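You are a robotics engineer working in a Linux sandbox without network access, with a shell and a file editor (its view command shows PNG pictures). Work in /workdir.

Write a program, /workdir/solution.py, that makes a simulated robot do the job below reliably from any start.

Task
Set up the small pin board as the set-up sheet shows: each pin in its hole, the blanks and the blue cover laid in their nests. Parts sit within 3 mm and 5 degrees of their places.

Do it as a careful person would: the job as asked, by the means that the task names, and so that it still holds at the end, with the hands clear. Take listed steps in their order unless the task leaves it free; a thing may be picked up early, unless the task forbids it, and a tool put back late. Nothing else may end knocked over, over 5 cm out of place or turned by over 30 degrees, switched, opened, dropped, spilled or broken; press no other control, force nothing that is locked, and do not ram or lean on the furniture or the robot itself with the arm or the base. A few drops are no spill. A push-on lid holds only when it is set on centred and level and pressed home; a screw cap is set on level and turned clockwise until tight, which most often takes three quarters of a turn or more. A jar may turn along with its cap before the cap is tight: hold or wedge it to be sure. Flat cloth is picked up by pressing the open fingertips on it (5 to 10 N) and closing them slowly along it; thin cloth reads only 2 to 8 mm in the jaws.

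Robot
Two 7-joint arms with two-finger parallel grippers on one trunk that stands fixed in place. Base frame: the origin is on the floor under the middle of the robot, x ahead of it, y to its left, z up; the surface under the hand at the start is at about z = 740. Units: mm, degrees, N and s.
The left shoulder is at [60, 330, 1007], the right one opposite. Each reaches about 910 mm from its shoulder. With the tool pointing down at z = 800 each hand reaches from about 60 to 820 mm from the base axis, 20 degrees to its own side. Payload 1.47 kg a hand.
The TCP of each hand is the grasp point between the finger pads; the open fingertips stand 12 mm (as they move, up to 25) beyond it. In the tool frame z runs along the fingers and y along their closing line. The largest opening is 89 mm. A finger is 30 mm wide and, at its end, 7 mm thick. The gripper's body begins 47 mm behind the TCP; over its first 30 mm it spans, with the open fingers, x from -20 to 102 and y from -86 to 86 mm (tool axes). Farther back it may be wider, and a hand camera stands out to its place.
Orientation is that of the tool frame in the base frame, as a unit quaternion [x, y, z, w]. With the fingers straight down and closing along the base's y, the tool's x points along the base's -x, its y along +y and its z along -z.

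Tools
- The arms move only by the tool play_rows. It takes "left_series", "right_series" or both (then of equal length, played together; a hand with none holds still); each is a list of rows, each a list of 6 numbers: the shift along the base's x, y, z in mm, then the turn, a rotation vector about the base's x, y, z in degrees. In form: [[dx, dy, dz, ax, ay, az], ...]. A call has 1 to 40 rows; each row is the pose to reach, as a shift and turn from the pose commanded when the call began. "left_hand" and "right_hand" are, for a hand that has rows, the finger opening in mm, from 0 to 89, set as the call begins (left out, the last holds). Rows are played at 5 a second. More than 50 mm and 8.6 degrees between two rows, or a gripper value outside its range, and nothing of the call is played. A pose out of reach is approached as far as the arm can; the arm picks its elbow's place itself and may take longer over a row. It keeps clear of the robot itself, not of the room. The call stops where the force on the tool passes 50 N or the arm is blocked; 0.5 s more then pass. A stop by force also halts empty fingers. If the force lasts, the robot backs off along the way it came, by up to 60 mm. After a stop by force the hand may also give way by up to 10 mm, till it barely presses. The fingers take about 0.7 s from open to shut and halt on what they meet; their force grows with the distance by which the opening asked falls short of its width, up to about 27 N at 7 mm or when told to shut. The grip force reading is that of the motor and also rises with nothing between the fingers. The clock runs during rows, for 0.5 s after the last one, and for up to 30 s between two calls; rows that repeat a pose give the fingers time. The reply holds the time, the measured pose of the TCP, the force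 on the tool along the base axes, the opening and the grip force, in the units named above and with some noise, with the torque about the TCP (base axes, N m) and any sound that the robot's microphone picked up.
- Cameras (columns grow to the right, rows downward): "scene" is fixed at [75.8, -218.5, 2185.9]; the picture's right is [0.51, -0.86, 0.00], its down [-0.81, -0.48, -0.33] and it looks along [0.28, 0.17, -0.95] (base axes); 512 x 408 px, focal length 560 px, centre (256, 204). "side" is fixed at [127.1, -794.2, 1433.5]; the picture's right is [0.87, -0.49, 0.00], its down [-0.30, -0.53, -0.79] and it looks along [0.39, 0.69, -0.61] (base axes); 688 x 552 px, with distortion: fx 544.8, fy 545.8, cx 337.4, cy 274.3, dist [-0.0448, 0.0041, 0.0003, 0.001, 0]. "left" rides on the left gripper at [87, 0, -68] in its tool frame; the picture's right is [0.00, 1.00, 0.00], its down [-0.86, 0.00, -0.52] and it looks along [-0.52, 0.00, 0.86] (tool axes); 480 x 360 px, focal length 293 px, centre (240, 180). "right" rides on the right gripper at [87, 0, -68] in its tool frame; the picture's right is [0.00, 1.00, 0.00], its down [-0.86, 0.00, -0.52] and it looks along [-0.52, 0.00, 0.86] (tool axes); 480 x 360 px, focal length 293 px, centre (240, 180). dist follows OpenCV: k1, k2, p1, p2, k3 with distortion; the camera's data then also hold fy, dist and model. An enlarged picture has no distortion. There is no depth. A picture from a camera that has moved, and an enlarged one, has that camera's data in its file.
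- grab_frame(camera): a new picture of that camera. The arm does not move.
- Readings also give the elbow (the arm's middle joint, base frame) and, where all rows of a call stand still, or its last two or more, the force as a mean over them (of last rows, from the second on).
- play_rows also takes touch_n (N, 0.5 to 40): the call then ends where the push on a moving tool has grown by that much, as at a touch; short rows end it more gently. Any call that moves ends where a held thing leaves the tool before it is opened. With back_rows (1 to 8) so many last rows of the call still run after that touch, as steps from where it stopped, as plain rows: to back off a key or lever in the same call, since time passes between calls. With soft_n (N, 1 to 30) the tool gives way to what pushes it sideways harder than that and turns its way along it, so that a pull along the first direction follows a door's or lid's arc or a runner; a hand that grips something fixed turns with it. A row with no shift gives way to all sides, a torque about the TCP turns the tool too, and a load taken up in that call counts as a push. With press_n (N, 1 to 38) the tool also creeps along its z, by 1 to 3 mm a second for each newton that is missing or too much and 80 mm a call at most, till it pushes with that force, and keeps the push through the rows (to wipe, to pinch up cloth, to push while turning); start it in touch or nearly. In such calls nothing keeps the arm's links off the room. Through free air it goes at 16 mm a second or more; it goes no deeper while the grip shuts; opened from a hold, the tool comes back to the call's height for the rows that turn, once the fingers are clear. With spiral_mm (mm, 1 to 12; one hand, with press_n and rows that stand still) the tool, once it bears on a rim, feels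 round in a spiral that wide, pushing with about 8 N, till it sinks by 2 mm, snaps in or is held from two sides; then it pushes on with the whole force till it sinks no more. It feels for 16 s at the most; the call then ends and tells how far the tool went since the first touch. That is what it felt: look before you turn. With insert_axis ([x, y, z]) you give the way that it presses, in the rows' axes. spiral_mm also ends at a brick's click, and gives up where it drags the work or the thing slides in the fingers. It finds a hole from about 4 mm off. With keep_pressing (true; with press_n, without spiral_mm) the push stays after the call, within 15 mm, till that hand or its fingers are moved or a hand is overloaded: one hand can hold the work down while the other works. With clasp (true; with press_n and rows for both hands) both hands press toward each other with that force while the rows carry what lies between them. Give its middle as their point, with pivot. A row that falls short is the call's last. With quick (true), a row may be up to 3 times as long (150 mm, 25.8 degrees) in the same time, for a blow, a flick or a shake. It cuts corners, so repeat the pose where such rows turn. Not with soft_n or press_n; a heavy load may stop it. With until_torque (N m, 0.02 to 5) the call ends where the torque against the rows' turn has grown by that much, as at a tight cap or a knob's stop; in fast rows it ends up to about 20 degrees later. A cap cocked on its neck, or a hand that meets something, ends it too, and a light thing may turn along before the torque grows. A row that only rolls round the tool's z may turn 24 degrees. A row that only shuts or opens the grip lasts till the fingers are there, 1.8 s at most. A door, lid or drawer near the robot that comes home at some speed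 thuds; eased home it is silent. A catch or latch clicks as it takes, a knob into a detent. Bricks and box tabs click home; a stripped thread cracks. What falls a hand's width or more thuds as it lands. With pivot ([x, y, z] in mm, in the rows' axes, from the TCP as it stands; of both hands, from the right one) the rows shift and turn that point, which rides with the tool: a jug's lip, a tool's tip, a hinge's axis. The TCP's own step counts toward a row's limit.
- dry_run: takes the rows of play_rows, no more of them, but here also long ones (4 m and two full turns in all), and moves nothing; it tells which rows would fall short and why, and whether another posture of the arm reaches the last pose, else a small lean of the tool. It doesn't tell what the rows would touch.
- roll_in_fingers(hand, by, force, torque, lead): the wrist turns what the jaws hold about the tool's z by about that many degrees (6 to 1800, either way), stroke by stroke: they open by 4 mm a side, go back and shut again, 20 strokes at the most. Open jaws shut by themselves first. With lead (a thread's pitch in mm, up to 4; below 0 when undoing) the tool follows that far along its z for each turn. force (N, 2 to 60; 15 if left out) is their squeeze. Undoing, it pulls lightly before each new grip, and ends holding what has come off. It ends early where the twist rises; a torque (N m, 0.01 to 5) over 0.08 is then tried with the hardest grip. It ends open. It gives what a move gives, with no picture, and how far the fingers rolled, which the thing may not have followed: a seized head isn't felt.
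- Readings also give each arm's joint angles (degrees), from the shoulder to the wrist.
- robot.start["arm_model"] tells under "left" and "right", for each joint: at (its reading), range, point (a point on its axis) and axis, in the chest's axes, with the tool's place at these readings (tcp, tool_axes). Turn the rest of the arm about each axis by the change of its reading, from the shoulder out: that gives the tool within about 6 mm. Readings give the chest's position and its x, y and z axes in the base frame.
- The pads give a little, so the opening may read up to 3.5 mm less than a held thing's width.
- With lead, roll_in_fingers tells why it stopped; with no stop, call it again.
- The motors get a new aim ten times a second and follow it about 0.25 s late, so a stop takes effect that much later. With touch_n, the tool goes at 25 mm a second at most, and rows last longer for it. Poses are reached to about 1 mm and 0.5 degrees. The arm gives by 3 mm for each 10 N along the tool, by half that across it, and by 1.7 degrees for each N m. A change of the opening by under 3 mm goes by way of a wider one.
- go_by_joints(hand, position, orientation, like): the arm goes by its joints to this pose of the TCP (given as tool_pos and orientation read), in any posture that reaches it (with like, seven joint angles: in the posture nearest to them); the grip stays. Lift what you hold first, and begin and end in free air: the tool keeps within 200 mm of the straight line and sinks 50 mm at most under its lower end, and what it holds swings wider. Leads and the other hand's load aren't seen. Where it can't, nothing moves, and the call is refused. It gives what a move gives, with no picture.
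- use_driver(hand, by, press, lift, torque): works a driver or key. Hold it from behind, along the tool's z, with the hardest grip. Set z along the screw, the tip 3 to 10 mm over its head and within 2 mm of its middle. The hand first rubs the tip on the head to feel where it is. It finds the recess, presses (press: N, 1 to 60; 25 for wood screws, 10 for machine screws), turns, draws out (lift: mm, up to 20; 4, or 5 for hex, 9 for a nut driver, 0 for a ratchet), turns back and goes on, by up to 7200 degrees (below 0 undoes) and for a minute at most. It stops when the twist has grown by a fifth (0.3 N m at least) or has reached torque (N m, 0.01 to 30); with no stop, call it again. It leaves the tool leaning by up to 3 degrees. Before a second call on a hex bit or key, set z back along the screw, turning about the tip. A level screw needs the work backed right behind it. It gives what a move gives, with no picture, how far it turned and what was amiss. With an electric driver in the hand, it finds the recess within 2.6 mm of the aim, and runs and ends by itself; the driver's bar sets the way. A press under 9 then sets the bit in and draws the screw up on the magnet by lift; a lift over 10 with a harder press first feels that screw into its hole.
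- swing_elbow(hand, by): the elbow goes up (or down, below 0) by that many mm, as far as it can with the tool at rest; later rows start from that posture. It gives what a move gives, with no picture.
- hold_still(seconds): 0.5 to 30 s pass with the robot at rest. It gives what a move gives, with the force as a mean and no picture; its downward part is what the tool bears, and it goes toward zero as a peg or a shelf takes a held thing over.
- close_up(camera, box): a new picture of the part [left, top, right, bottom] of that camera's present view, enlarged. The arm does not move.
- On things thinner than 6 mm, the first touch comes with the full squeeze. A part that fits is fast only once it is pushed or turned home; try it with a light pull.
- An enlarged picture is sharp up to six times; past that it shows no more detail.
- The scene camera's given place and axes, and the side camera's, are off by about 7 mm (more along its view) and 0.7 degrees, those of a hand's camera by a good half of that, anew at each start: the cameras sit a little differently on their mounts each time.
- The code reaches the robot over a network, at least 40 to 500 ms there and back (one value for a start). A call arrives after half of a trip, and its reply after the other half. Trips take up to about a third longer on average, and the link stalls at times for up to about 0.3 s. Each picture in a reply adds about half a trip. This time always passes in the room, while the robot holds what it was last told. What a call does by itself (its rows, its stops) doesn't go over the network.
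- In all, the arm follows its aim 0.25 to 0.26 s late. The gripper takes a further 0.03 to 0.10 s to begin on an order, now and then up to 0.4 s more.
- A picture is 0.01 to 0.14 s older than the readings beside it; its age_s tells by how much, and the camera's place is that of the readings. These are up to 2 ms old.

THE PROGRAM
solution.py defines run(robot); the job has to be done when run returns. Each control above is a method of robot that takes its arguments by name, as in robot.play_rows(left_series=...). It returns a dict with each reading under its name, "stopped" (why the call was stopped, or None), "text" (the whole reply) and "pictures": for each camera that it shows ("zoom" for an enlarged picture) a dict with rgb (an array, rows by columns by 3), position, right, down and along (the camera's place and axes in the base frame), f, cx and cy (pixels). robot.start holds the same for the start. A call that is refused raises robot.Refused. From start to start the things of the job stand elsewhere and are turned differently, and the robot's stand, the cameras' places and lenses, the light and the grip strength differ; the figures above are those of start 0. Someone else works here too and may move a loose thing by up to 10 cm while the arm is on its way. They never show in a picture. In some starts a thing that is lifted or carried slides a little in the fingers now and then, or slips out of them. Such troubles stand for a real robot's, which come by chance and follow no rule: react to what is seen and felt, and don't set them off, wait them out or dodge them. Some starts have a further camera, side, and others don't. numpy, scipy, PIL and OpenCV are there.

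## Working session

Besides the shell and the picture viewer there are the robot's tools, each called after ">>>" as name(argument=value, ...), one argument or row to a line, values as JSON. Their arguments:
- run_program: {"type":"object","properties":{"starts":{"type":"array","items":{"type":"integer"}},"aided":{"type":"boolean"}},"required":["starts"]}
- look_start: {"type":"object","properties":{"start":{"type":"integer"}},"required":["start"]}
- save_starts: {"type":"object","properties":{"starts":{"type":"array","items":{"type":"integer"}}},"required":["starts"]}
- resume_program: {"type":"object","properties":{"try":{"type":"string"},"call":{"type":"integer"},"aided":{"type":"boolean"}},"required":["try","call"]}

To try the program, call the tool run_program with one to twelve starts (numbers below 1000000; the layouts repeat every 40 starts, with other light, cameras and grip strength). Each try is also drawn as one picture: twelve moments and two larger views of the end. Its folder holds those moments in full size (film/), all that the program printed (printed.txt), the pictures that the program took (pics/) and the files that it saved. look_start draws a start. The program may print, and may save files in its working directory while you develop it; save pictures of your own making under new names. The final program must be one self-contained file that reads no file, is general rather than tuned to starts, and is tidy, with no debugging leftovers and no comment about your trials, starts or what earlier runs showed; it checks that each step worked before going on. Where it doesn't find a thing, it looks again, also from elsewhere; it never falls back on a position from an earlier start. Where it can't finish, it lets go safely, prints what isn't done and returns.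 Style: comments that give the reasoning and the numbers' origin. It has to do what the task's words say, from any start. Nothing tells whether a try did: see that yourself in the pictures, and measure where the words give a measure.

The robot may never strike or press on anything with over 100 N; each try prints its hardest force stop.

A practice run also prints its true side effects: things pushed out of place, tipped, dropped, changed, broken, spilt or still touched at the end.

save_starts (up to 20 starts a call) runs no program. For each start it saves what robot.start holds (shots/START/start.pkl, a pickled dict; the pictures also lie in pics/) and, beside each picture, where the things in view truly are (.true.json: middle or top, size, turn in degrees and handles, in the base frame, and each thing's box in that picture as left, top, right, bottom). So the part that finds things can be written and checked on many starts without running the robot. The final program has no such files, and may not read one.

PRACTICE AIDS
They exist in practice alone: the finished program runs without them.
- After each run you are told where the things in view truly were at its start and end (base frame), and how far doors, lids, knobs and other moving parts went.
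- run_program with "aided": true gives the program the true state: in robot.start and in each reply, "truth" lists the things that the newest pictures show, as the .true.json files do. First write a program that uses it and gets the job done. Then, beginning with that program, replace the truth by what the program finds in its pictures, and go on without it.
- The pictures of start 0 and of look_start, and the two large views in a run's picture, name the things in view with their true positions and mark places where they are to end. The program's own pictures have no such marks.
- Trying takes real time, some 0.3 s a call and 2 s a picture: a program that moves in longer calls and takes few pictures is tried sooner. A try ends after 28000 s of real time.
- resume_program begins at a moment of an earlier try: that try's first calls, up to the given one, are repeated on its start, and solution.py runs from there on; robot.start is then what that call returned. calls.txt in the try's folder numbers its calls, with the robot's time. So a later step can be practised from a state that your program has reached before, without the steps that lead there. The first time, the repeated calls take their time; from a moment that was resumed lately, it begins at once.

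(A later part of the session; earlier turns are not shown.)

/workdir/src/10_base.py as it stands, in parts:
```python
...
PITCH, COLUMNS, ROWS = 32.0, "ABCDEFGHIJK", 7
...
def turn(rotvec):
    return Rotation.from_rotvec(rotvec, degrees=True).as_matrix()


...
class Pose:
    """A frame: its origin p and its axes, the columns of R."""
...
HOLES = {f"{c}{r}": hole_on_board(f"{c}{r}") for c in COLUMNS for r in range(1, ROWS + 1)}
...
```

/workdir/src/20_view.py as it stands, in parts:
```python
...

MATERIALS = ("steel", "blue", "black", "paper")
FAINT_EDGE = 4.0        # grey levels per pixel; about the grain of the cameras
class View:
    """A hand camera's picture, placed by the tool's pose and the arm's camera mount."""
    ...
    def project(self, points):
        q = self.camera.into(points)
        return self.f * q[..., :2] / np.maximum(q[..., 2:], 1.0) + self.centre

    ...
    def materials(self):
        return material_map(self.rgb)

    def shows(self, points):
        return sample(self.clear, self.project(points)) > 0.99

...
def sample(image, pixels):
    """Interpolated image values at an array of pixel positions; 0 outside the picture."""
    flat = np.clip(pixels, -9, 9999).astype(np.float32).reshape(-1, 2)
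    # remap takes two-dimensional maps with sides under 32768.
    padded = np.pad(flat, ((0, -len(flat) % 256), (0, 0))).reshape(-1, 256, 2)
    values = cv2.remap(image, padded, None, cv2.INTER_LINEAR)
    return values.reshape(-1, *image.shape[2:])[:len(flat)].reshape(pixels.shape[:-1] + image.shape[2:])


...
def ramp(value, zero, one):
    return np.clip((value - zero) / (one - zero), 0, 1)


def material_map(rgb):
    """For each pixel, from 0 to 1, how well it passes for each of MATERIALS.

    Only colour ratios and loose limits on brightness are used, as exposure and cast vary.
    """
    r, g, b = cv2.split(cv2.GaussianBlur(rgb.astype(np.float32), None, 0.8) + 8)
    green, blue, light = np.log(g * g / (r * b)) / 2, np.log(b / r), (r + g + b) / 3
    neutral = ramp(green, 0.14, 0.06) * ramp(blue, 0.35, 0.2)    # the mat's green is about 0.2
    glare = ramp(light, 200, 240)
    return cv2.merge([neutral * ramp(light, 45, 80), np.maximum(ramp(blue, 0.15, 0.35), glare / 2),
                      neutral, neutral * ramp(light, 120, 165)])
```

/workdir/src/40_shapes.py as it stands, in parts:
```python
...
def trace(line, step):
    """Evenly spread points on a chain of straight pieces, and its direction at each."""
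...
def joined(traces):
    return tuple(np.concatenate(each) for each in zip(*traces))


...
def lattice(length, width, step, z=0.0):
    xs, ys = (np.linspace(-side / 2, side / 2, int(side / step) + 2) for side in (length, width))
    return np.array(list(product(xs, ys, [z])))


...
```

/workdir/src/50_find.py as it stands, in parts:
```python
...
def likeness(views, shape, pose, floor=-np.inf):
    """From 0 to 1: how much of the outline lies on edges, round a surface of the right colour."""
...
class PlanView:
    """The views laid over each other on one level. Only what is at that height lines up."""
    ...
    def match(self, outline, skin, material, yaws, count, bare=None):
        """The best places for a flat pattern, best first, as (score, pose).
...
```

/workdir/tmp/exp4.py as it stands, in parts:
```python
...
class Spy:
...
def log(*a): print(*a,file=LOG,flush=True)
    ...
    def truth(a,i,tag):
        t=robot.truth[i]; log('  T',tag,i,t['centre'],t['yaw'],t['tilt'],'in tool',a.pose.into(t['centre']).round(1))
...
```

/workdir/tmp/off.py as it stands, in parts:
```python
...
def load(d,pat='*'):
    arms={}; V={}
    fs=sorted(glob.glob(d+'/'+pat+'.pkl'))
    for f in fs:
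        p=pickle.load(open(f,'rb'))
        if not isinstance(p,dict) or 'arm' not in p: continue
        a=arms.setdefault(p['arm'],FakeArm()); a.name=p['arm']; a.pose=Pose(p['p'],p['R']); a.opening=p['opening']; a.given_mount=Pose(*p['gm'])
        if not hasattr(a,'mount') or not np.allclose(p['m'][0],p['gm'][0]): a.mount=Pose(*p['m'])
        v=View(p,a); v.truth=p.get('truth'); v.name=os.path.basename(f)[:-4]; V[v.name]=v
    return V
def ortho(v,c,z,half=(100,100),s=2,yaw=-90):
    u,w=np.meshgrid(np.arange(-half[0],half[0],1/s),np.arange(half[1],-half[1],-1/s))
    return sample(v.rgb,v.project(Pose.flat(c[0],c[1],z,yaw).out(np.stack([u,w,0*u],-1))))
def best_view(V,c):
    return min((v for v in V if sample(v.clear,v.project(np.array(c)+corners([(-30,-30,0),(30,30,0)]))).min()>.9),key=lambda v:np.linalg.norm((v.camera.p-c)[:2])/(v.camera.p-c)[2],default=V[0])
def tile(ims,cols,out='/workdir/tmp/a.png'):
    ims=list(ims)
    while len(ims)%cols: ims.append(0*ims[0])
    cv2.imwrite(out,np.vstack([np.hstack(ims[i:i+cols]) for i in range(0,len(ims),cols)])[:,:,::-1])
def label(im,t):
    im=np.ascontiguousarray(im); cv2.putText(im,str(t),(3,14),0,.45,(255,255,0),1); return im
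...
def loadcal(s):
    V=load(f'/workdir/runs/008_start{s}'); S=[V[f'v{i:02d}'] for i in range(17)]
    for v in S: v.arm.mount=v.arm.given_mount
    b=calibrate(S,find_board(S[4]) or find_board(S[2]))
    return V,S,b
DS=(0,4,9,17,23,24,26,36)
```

```bash
cd /workdir && cat > tmp/t3.py <<'E'
exec(open('/workdir/tmp/off.py').read())
REG=np.array([[150,-700],[900,620.]])
half=np.array([(z,r,0) for r,z in PIN.spigot+PIN.body[1:]])
side=joined(trace(half*[1,s,1],1.5) for s in (1,-1)); sk=lattice(40,8,3)+[6,0,0]
ims=[]
for s in DS:
    V,S,b=loadcal(s); T=S[-1].truth; t0=time.time()
    out=[]
    for z,tilts in ((748,(90,-90)),(767,(90,-90,55,-55))):
        pv=PlanView(S,REG,z)
        for sc,p in pv.match(side,sk,0,range(0,360,10),15):
            qs=[fit(S,PIN,Pose(p.p,p.R@turn([0,t,0])),spans=(4,3,2,1)) for t in tilts]
            ls=[likeness(S,PIN,q) for q in qs]; q=qs[np.argmax(ls)]
            d=[np.linalg.norm(q.p-t['centre']) for t in T[:11]]
            out.append((max(ls),sc,sorted(ls)[-2],int(np.argmin(d)),min(d),*q.p,q.tilt,T[np.argmin(d)]['tilt'],q))
    out.sort(key=lambda o:-o[0])
    print(s,[ (i,t['centre']) for i,t in enumerate(T[:11]) if t['tilt']>5],round(time.time()-t0,1))
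    print(np.array([o[:-1] for o in out[:6]]))
E
time python3 tmp/t3.py
```

```text
0 [(4, [394.0, 146.0, 767.0]), (6, [317.0, 397.0, 748.0])] 10.2
[[   0.76    0.65    0.61    4.      1.8   394.29  144.85  768.35   83.97   84.  ]
 [   0.68    0.6     0.55    6.      1.93  316.3   396.97  746.2    91.57   90.  ]
 [   0.63    0.49    0.46   10.    244.52  721.95 -234.02  748.21   86.96    0.  ]
 [   0.62    0.51    0.61   10.    224.31  719.82 -214.22  767.94   87.17    0.  ]
 [   0.62    0.47    0.44    4.     11.88  394.89  134.4   769.36   95.16   84.  ]
 [   0.6     0.49    0.55    6.     16.94  323.53  391.69  762.69  102.44   90.  ]]
4 [] 9.5
[[   0.64    0.45    0.58   10.    369.36  745.97 -346.15  764.37   96.16    0.  ]
 [   0.63    0.45    0.53   10.    381.55  744.88 -358.94  764.84   92.79    0.  ]
 [   0.62    0.47    0.57   10.    376.6   751.43 -351.76  750.42   97.46    0.  ]
 [   0.58    0.45    0.51   10.    398.82  751.15 -374.52  746.93   92.16    0.  ]
 [   0.57    0.48    0.52    5.     61.34  609.22  163.31  764.14   89.44    0.  ]
 [   0.57    0.49    0.48    5.     63.28  609.39  159.05  764.37   88.43    0.  ]]
9 [(3, [224.0, 264.0, 748.0]), (10, [433.0, 182.0, 748.0])] 9.9
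[[   0.77    0.75    0.62   10.      1.17  432.2   182.74  747.57   89.56   90.  ]
 [   0.71    0.51    0.59    3.      3.13  221.06  264.9   747.4    94.53   90.  ]
 [   0.59    0.45    0.48    7.    372.86  629.19 -261.48  750.26   92.77    0.  ]
 [   0.59    0.49    0.4    10.     12.38  445.37  182.24  747.64   90.32   90.  ]
 [   0.54    0.4     0.46    6.    122.93  648.1   300.87  749.76   81.96    0.  ]
 [   0.54    0.47    0.48   10.     97.3   497.66  252.91  764.09   92.77   90.  ]]
17 [(5, [418.0, 217.0, 763.0])] 9.8
[[   0.61    0.46    0.56    8.     90.73  646.27  311.97  763.97   92.92    0.  ]
 [   0.59    0.42    0.5     0.     77.66  646.15  351.91  762.78   94.92    0.  ]
 [   0.59    0.47    0.56    0.    101.27  646.1   326.51  764.61   91.5     0.  ]
 [   0.59    0.47    0.53    8.     85.99  613.44  317.25  764.83   89.12    0.  ]
 [   0.59    0.41    0.53    0.     72.04  613.4   351.38  763.71   91.9     0.  ]
 [   0.59    0.49    0.48    1.    408.97  687.63 -192.49  751.36   94.86    0.  ]]
23 [(5, [528.0, 322.0, 748.0])] 9.9
[[   0.67    0.68    0.55    5.      1.13  528.47  322.91  747.5    89.06   90.  ]
 [   0.6     0.51    0.57   10.    124.19  680.46  293.51  767.85   93.61    0.  ]
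 [   0.6     0.44    0.51   10.    104.76  652.17  266.24  764.27   91.85    0.  ]
 [   0.6     0.44    0.51    1.    135.22  676.28  332.88  763.34   95.63    0.  ]
 [   0.59    0.51    0.54    7.    267.29  722.58 -150.99  766.95   80.63    0.  ]
 [   0.59    0.43    0.49    7.    156.72  644.1   -58.29  763.08   86.7     0.  ]]
24 [(5, [436.0, 22.0, 767.0]), (9, [514.0, 22.0, 748.0]), (10, [558.0, 42.0, 748.0])] 9.9
[[   0.76    0.72    0.61   10.      0.85  557.28   42.17  747.57   89.81   90.  ]
 [   0.75    0.63    0.57    5.      0.31  435.9    21.72  767.04   78.82   79.  ]
 [   0.65    0.6     0.54    9.      0.91  514.54   22.66  747.68   89.3    90.  ]
 [   0.62    0.47    0.54    6.    419.71  742.37 -419.61  761.75   89.37    0.  ]
 [   0.61    0.42    0.56    2.    283.76  644.11 -258.36  762.94   87.18    0.  ]
 [   0.61    0.5     0.43    5.     11.31  435.83   33.15  768.88   97.84   79.  ]]
26 [(1, [403.0, 24.0, 748.0])] 10.5
[[   0.65    0.49    0.6     7.    362.06  638.32 -421.15  759.55   80.18    0.  ]
 [   0.64    0.57    0.52    1.      0.57  402.49   23.89  747.77   90.67   90.  ]
 [   0.64    0.48    0.54    7.    369.1   639.09 -427.69  749.24   91.19    0.  ]
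 [   0.64    0.48    0.59    7.    350.31  639.79 -409.26  762.16   96.07    0.  ]
 [   0.63    0.48    0.6     7.    359.84  641.23 -418.1   748.58   90.34    0.  ]
 [   0.61    0.48    0.51    7.    377.4   637.94 -436.12  748.78   90.64    0.  ]]
36 [(1, [417.0, -1.0, 748.0]), (7, [482.0, 246.0, 748.0])] 10.4
[[   0.71    0.68    0.55    7.      1.04  482.44  245.38  747.29   87.82   90.  ]
 [   0.7     0.64    0.53    1.      0.56  416.76   -0.5   748.1    90.17   90.  ]
 [   0.61    0.46    0.56    8.    380.3   693.44 -353.72  763.07   90.13    0.  ]
 [   0.61    0.47    0.49    0.    268.25  693.97 -237.7   762.54   87.12    0.  ]
 [   0.6     0.49    0.52    0.    162.01  693.81 -129.81  763.29   86.65    0.  ]
 [   0.59    0.5     0.57    3.    124.84  680.61  170.75  760.1    81.18    0.  ]]
real	1m23.305s
user	1m25.991s
sys	0m0.621s
```

```bash
cd /workdir && cat > tmp/t4.py <<'E'
exec(open('/workdir/tmp/off.py').read())
REG=np.array([[150,-750],[950,700.]])
ims=[]
edge=trace([(-215,0,0),(215,0,0)],3); sk=lattice(420,12,6)+[0,10,0]; bare=lattice(420,12,6)+[0,-12,0]
for s in DS:
    V,S,b=loadcal(s); t0=time.time()
    pv=PlanView(S,REG,740)
    im=(np.clip(np.dstack([pv.layers[5],np.hypot(pv.layers[0],pv.layers[1]),pv.layers[3]]),0,1)*255).astype(np.uint8).copy()
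    r=pv.match(edge,sk,3,np.arange(-140,-39,1.5),6,bare)
    print(s,round(time.time()-t0,1),[(round(sc,2),p.p[:2].round().tolist(),round(p.yaw)) for sc,p in r])
    ims.append(label(cv2.resize(np.rot90(im[::-1],1)[:, ::1],None,fx=.66,fy=.66,interpolation=cv2.INTER_AREA),s))
tile(ims,3)
E
time python3 tmp/t4.py
```

```text
0 5.0 [(0.69, [700.0, 196.0], -83), (0.53, [710.0, 138.0], -83), (0.53, [711.0, 126.0], -83), (0.52, [712.0, 114.0], -83), (0.44, [712.0, -260.0], -98), (0.35, [722.0, -198.0], -98)]
4 5.0 [(0.71, [766.0, 82.0], -80), (0.43, [746.0, -387.0], -90), (0.13, [766.0, -216.0], -98), (0.13, [768.0, -207.0], -98), (0.13, [765.0, -228.0], -98), (0.13, [764.0, -240.0], -98)]
9 5.1 [(0.68, [656.0, 178.0], -83), (0.42, [700.0, -618.0], -41), (0.27, [614.0, -286.0], -110), (0.18, [642.0, -207.0], -110), (0.17, [638.0, -219.0], -110), (0.17, [686.0, -40.0], -82)]
17 4.9 [(0.67, [762.0, 270.0], -102), (0.31, [682.0, -222.0], -92), (0.19, [720.0, 60.0], -101), (0.17, [714.0, 26.0], -100), (0.16, [712.0, 14.0], -100), (0.15, [710.0, -3.0], -100)]
23 5.1 [(0.7, [735.0, 280.0], -94), (0.42, [724.0, -36.0], -90), (0.41, [723.0, -184.0], -92), (0.4, [726.0, 40.0], -90), (0.37, [729.0, 117.0], -92), (0.18, [738.0, 24.0], -95)]
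24 5.1 [(0.6, [758.0, 33.0], -84), (0.38, [744.0, -459.0], -86), (0.3, [771.0, -96.0], -84), (0.24, [776.0, -141.0], -84), (0.12, [834.0, -472.0], -86), (0.12, [832.0, -459.0], -86)]
26 4.8 [(0.64, [672.0, 32.0], -98), (0.32, [626.0, -483.0], -96), (0.31, [627.0, -472.0], -96), (0.21, [650.0, -208.0], -94), (0.21, [651.0, -194.0], -94), (0.21, [648.0, -222.0], -94)]
36 4.7 [(0.63, [794.0, 82.0], -101), (0.46, [826.0, -440.0], -84), (0.35, [822.0, -398.0], -84), (0.32, [820.0, -381.0], -84), (0.32, [831.0, -486.0], -84), (0.26, [816.0, -333.0], -84)]
real	0m42.579s
user	0m45.056s
sys	0m0.379s
```

View /workdir/tmp/a.png

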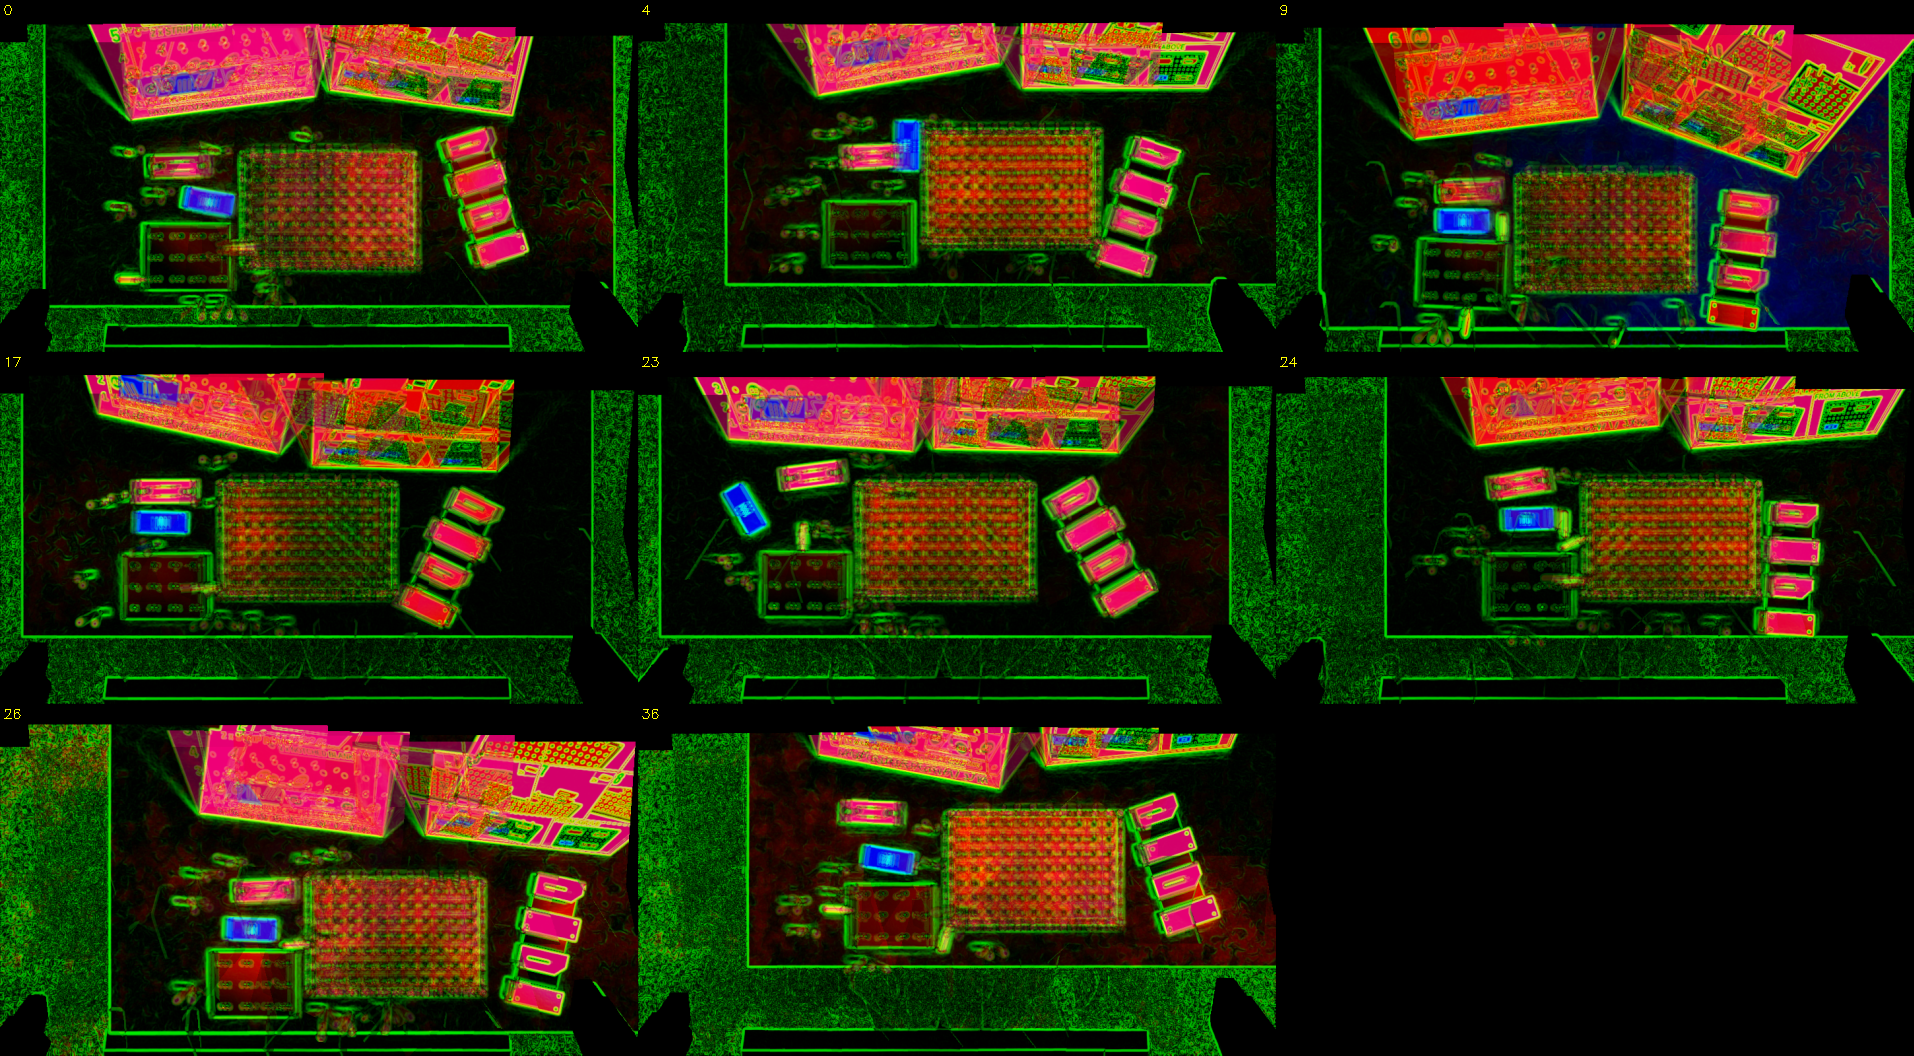

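```bash
cd /workdir
python3 - <<'E'
import re
s=open('/workdir/src/20_view.py').read()
s=s.replace('MATERIALS = ("steel", "blue", "black", "paper")','MATERIALS = ("steel", "blue", "colourless")')
s=s.replace("return material_map(self.rgb)","return material_map(self.rgb / self.arm.cast)")
s=s.replace("""    return cv2.merge([neutral * ramp(light, 45, 80), np.maximum(ramp(blue, 0.15, 0.35), glare / 2),
                      neutral, neutral * ramp(light, 120, 165)])""","""    return cv2.merge([neutral * ramp(light, 35, 65), np.maximum(ramp(blue, 0.2, 0.4), glare / 2), neutral])""")
s=s.replace("as exposure and cast vary","as the exposure varies")
open('/workdir/src/20_view.py','w').write(s)

s=open('/workdir/src/30_board.py').read()
s+='''def colour_cast(views, board):
    """A camera's tint, as factors on red, green and blue: the board's plate is a plain grey."""
    plate = board.out(np.array(list(HOLES.values())) * 0.8 + [PITCH / 2, PITCH / 2, 0])
    seen = np.concatenate([sample(view.rgb, view.project(plate[view.shows(plate)])) for view in views]) + 1.0
    return np.median(seen / seen.mean(axis=1, keepdims=True), axis=0)


'''
open('/workdir/src/30_board.py','w').write(s)
s=open('/workdir/tmp/off.py').read()
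s=s.replace("    return V,S,b\n","    for a in {v.arm for v in S}: a.cast=colour_cast([v for v in S if v.arm is a],b)\n    return V,S,b\n")
s=s.replace("        v=View(p,a);","        a.cast=p.get('cast',np.ones(3))\n        v=View(p,a);")
open('/workdir/tmp/off.py','w').write(s)
E
cat > tmp/t4.py <<'E'
exec(open('/workdir/tmp/off.py').read())
def gb(c):
    r,g,b=(c+8).T; return np.c_[np.log(g*g/r/b)/2,np.log(b/r),(r+g+b)/3]
for s in DS:
    V,S,b=loadcal(s); T=S[-1].truth
    for a in {v.arm for v in S}:
        vs=[v for v in S if v.arm is a]
        def col(P): 
            c=np.concatenate([sample(v.rgb,v.project(P[v.shows(P)])) for v in vs if v.shows(P).any()])/a.cast
            return np.percentile(gb(c),[5,50,95],axis=0).T.ravel()
        pins=np.concatenate([PIN.skin+t['centre'] for t in T[:11] if t['tilt']<3])
        mat=b.out(lattice(300,6,10,-20)+[0,-150,0])
        if a.name=='left': print(s,a.cast,'pin',col(pins),'mat',col(mat))
E
python3 tmp/t4.py; python3 - <<'E'
import pickle,numpy as np
L=[];R=[]
for s in range(40):
    d=pickle.load(open(f'/workdir/shots/{s}/start.pkl','rb')); L.append(d['left_tool_pos']+d['left_elbow']+d['chest position']);R.append(d['right_tool_pos']+d['right_elbow'])
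print(np.min(L,0),np.max(L,0),np.min(R,0),np.max(R,0)); print(d['arm_model']['left']['range'])
E
```

```text
[ 2.7320e+02  6.1700e+01  9.8310e+02  4.6000e+00  1.9090e+02  1.2141e+03
 -2.0000e-01 -2.0000e-01  1.0068e+03] [5.3340e+02 6.6910e+02 1.0924e+03 1.2500e+02 5.4400e+02 1.3072e+03
 2.0000e-01 3.0000e-01 1.0073e+03] [ 366.3 -246.5  982.7   34.3 -477.7 1261. ] [ 526.    51.6 1091.3  195.1 -245.7 1307.4]
[[-175.0, 175.0], [-116.0, 118.0], [-175.0, 175.0], [-3.0, 181.0], [-175.0, 175.0], [-95.0, 178.0], [-175.0, 175.0]]Traceback (most recent call last):
  File "/workdir/tmp/t4.py", line 1, in <module>
    exec(open('/workdir/tmp/off.py').read())
    ~~~~^^^^^^^^^^^^^^^^^^^^^^^^^^^^^^^^^^^^
  File "<string>", line 2, in <module>
  File "/workdir/src/40_shapes.py", line 95, in <module>
    BLOCK = Plate("pin block", (186, 140, 20), "black",
                  [rounded(11, 11, 5.5, x, y) for x in (-69, -23, 23, 69) for y in (-46, 0, 46)])
  File "/workdir/src/40_shapes.py", line 35, in __init__
    self.name, self.material, self.symmetry = name, MATERIALS.index(material), symmetry
                                                    ~~~~~~~~~~~~~~~^^^^^^^^^^
ValueError: tuple.index(x): x not in tuple
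```

```bash
cd /workdir && sed -i 's/20), "black"/20), "colourless"/' src/40_shapes.py && python3 tmp/t4.py
```

```text
Traceback (most recent call last):
  File "/workdir/tmp/t4.py", line 5, in <module>
    V,S,b=loadcal(s); T=S[-1].truth
          ~~~~~~~^^^
  File "<string>", line 38, in loadcal
  File "/workdir/src/30_board.py", line 85, in colour_cast
    seen = np.concatenate([sample(view.rgb, view.project(plate[view.shows(plate)])) for view in views]) + 1.0
                           ~~~~~~^^^^^^^^^^^^^^^^^^^^^^^^^^^^^^^^^^^^^^^^^^^^^^^^^^
  File "/workdir/src/20_view.py", line 61, in sample
    values = cv2.remap(image, padded, None, cv2.INTER_LINEAR)
cv2.error: OpenCV(4.12.0) /io/opencv/modules/imgproc/src/imgwarp.cpp:1703: error: (-215:Assertion failed) !_map1.empty() in function 'remap'
```

```bash
cd /workdir && cat > tmp/t2.py <<'E'
exec(open('/workdir/tmp/off.py').read())
ims=[]
for s,c in ((24,(545,60,755)),(26,(410,40,755)),(4,None),(17,(418,217,760)),(0,None),(24,13)):
    V,S,b=loadcal(s)
    if not isinstance(c,tuple): c=S[0].truth[c or 15]['centre']
    ims.append(label(ortho(best_view(S,c),c,c[2],(110,80),2.8),f'{s}'))
tile(ims,3)
E
python3 tmp/t2.py
```

```text
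Traceback (most recent call last):
  File "/workdir/tmp/t2.py", line 4, in <module>
    V,S,b=loadcal(s)
          ~~~~~~~^^^
  File "<string>", line 38, in loadcal
  File "/workdir/src/30_board.py", line 85, in colour_cast
    seen = np.concatenate([sample(view.rgb, view.project(plate[view.shows(plate)])) for view in views]) + 1.0
                           ~~~~~~^^^^^^^^^^^^^^^^^^^^^^^^^^^^^^^^^^^^^^^^^^^^^^^^^^
  File "/workdir/src/20_view.py", line 61, in sample
    values = cv2.remap(image, padded, None, cv2.INTER_LINEAR)
cv2.error: OpenCV(4.12.0) /io/opencv/modules/imgproc/src/imgwarp.cpp:1703: error: (-215:Assertion failed) !_map1.empty() in function 'remap'
```

View /workdir/tmp/a.png

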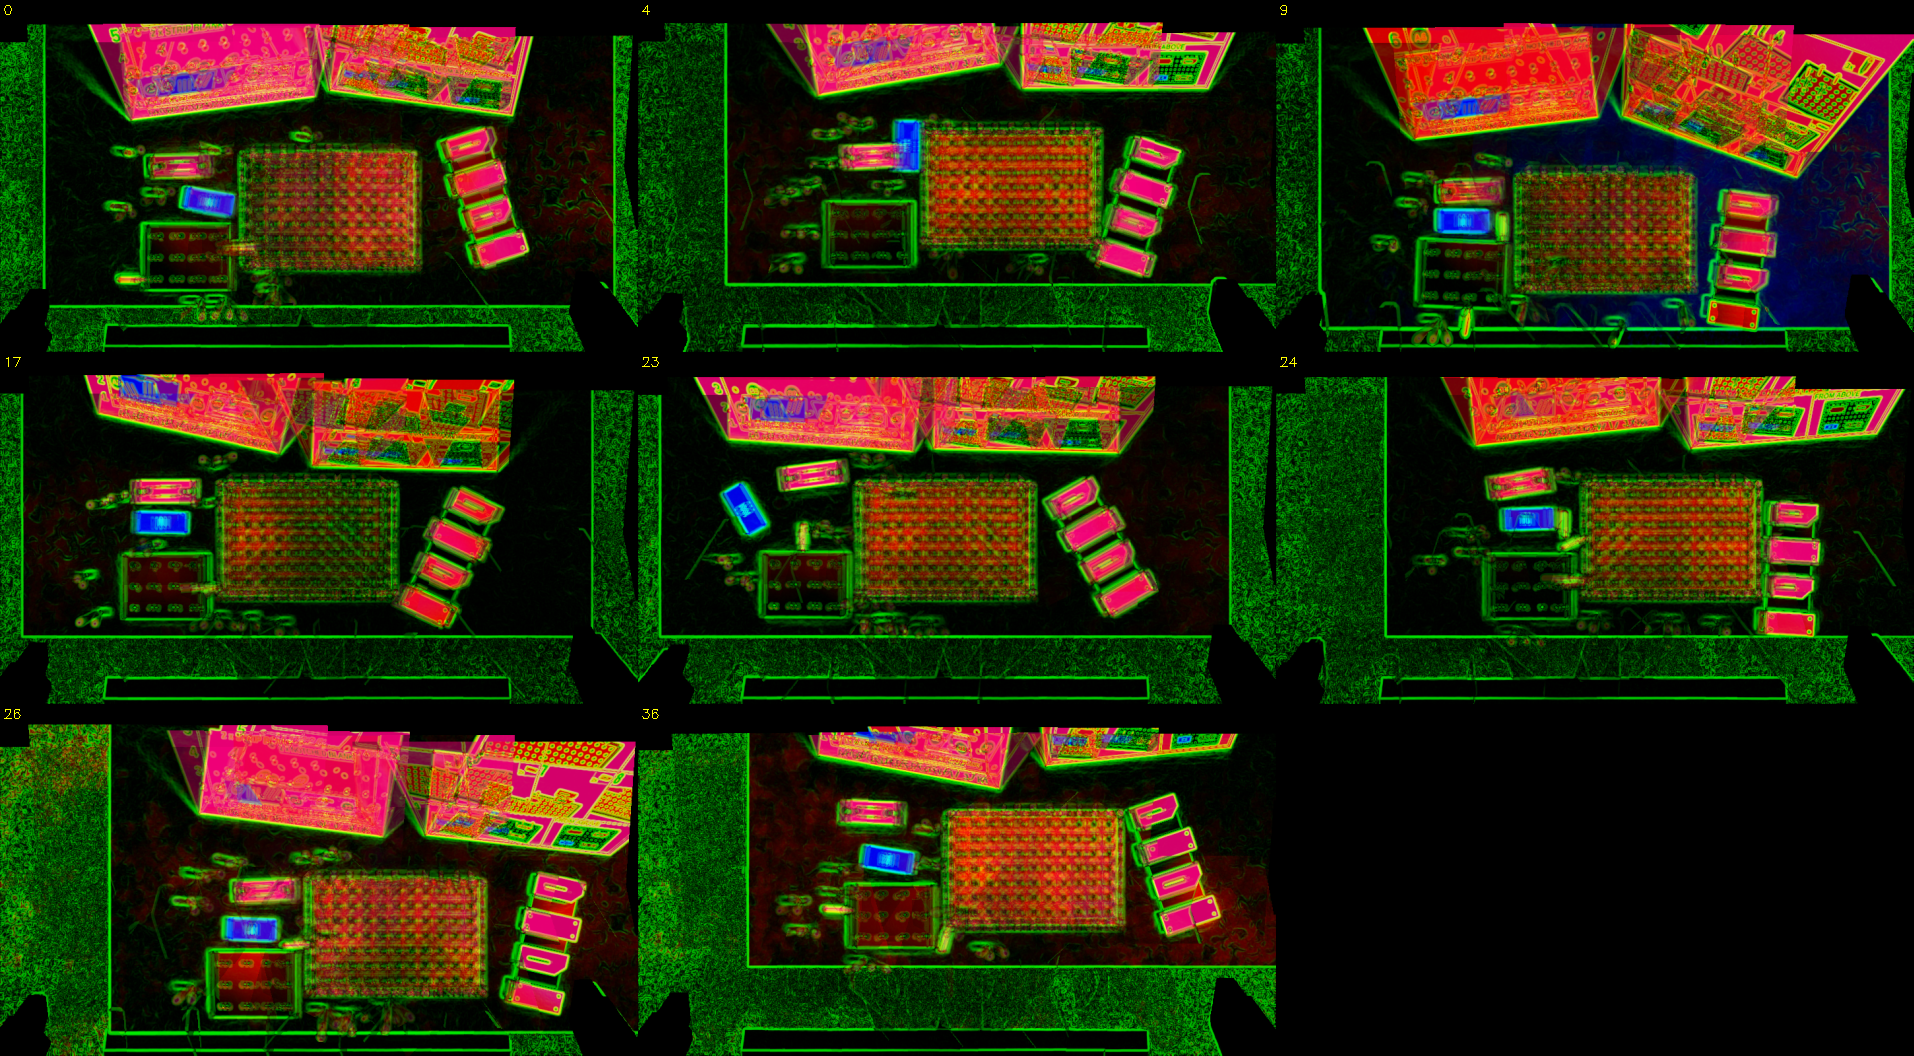

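```bash
cd /workdir && sed -i 's/((0, -len(flat) % 256), (0, 0))/((0, 256 - len(flat) % 256), (0, 0))/' src/20_view.py && python3 tmp/t4.py && rm tmp/a.png && python3 tmp/t2.py
```

```text
0 [1.08 0.99 0.93] pin [  0.     0.02   0.1   -0.01   0.03   0.14 101.35 151.99 263.79] mat [  0.02   0.16   0.19   0.03   0.13   0.15  88.85 129.53 153.22]
4 [1.09 0.98 0.93] pin [  0.01   0.03   0.11   0.01   0.06   0.14  87.67 131.03 260.5 ] mat [  0.04   0.16   0.19   0.06   0.14   0.16  75.28  88.73 121.14]
9 [1.02 0.98 0.99] pin [  0.     0.03   0.1   -0.     0.04   0.09  95.17 141.7  255.51] mat [  0.14   0.17   0.19   0.14   0.16   0.18 115.12 130.07 146.91]
17 [1.05 0.98 0.97] pin [  0.01   0.04   0.12   0.02   0.06   0.15  91.62 124.4  257.44] mat [  0.15   0.17   0.19   0.13   0.15   0.16  84.02 104.75 130.84]
23 [1.08 0.99 0.93] pin [  0.01   0.03   0.09   0.     0.05   0.14  97.77 134.19 263.56] mat [  0.14   0.16   0.18   0.12   0.14   0.16 109.08 121.17 135.93]
24 [1.14 0.99 0.88] pin [  0.01   0.05   0.1    0.02   0.06   0.15  82.52 110.98 218.84] mat [ 0.15  0.17  0.2   0.1   0.13  0.16 65.7  78.51 98.44]
26 [1.06 0.98 0.96] pin [  0.01   0.04   0.1    0.     0.07   0.1  127.28 175.19 263.43] mat [  0.14   0.17   0.18   0.13   0.16   0.18  91.94 142.15 178.55]
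36 [1.05 0.98 0.97] pin [  0.01   0.03   0.1    0.     0.06   0.11 123.96 162.14 263.28] mat [  0.14   0.17   0.19   0.13   0.15   0.17 122.01 139.07 165.08]
```

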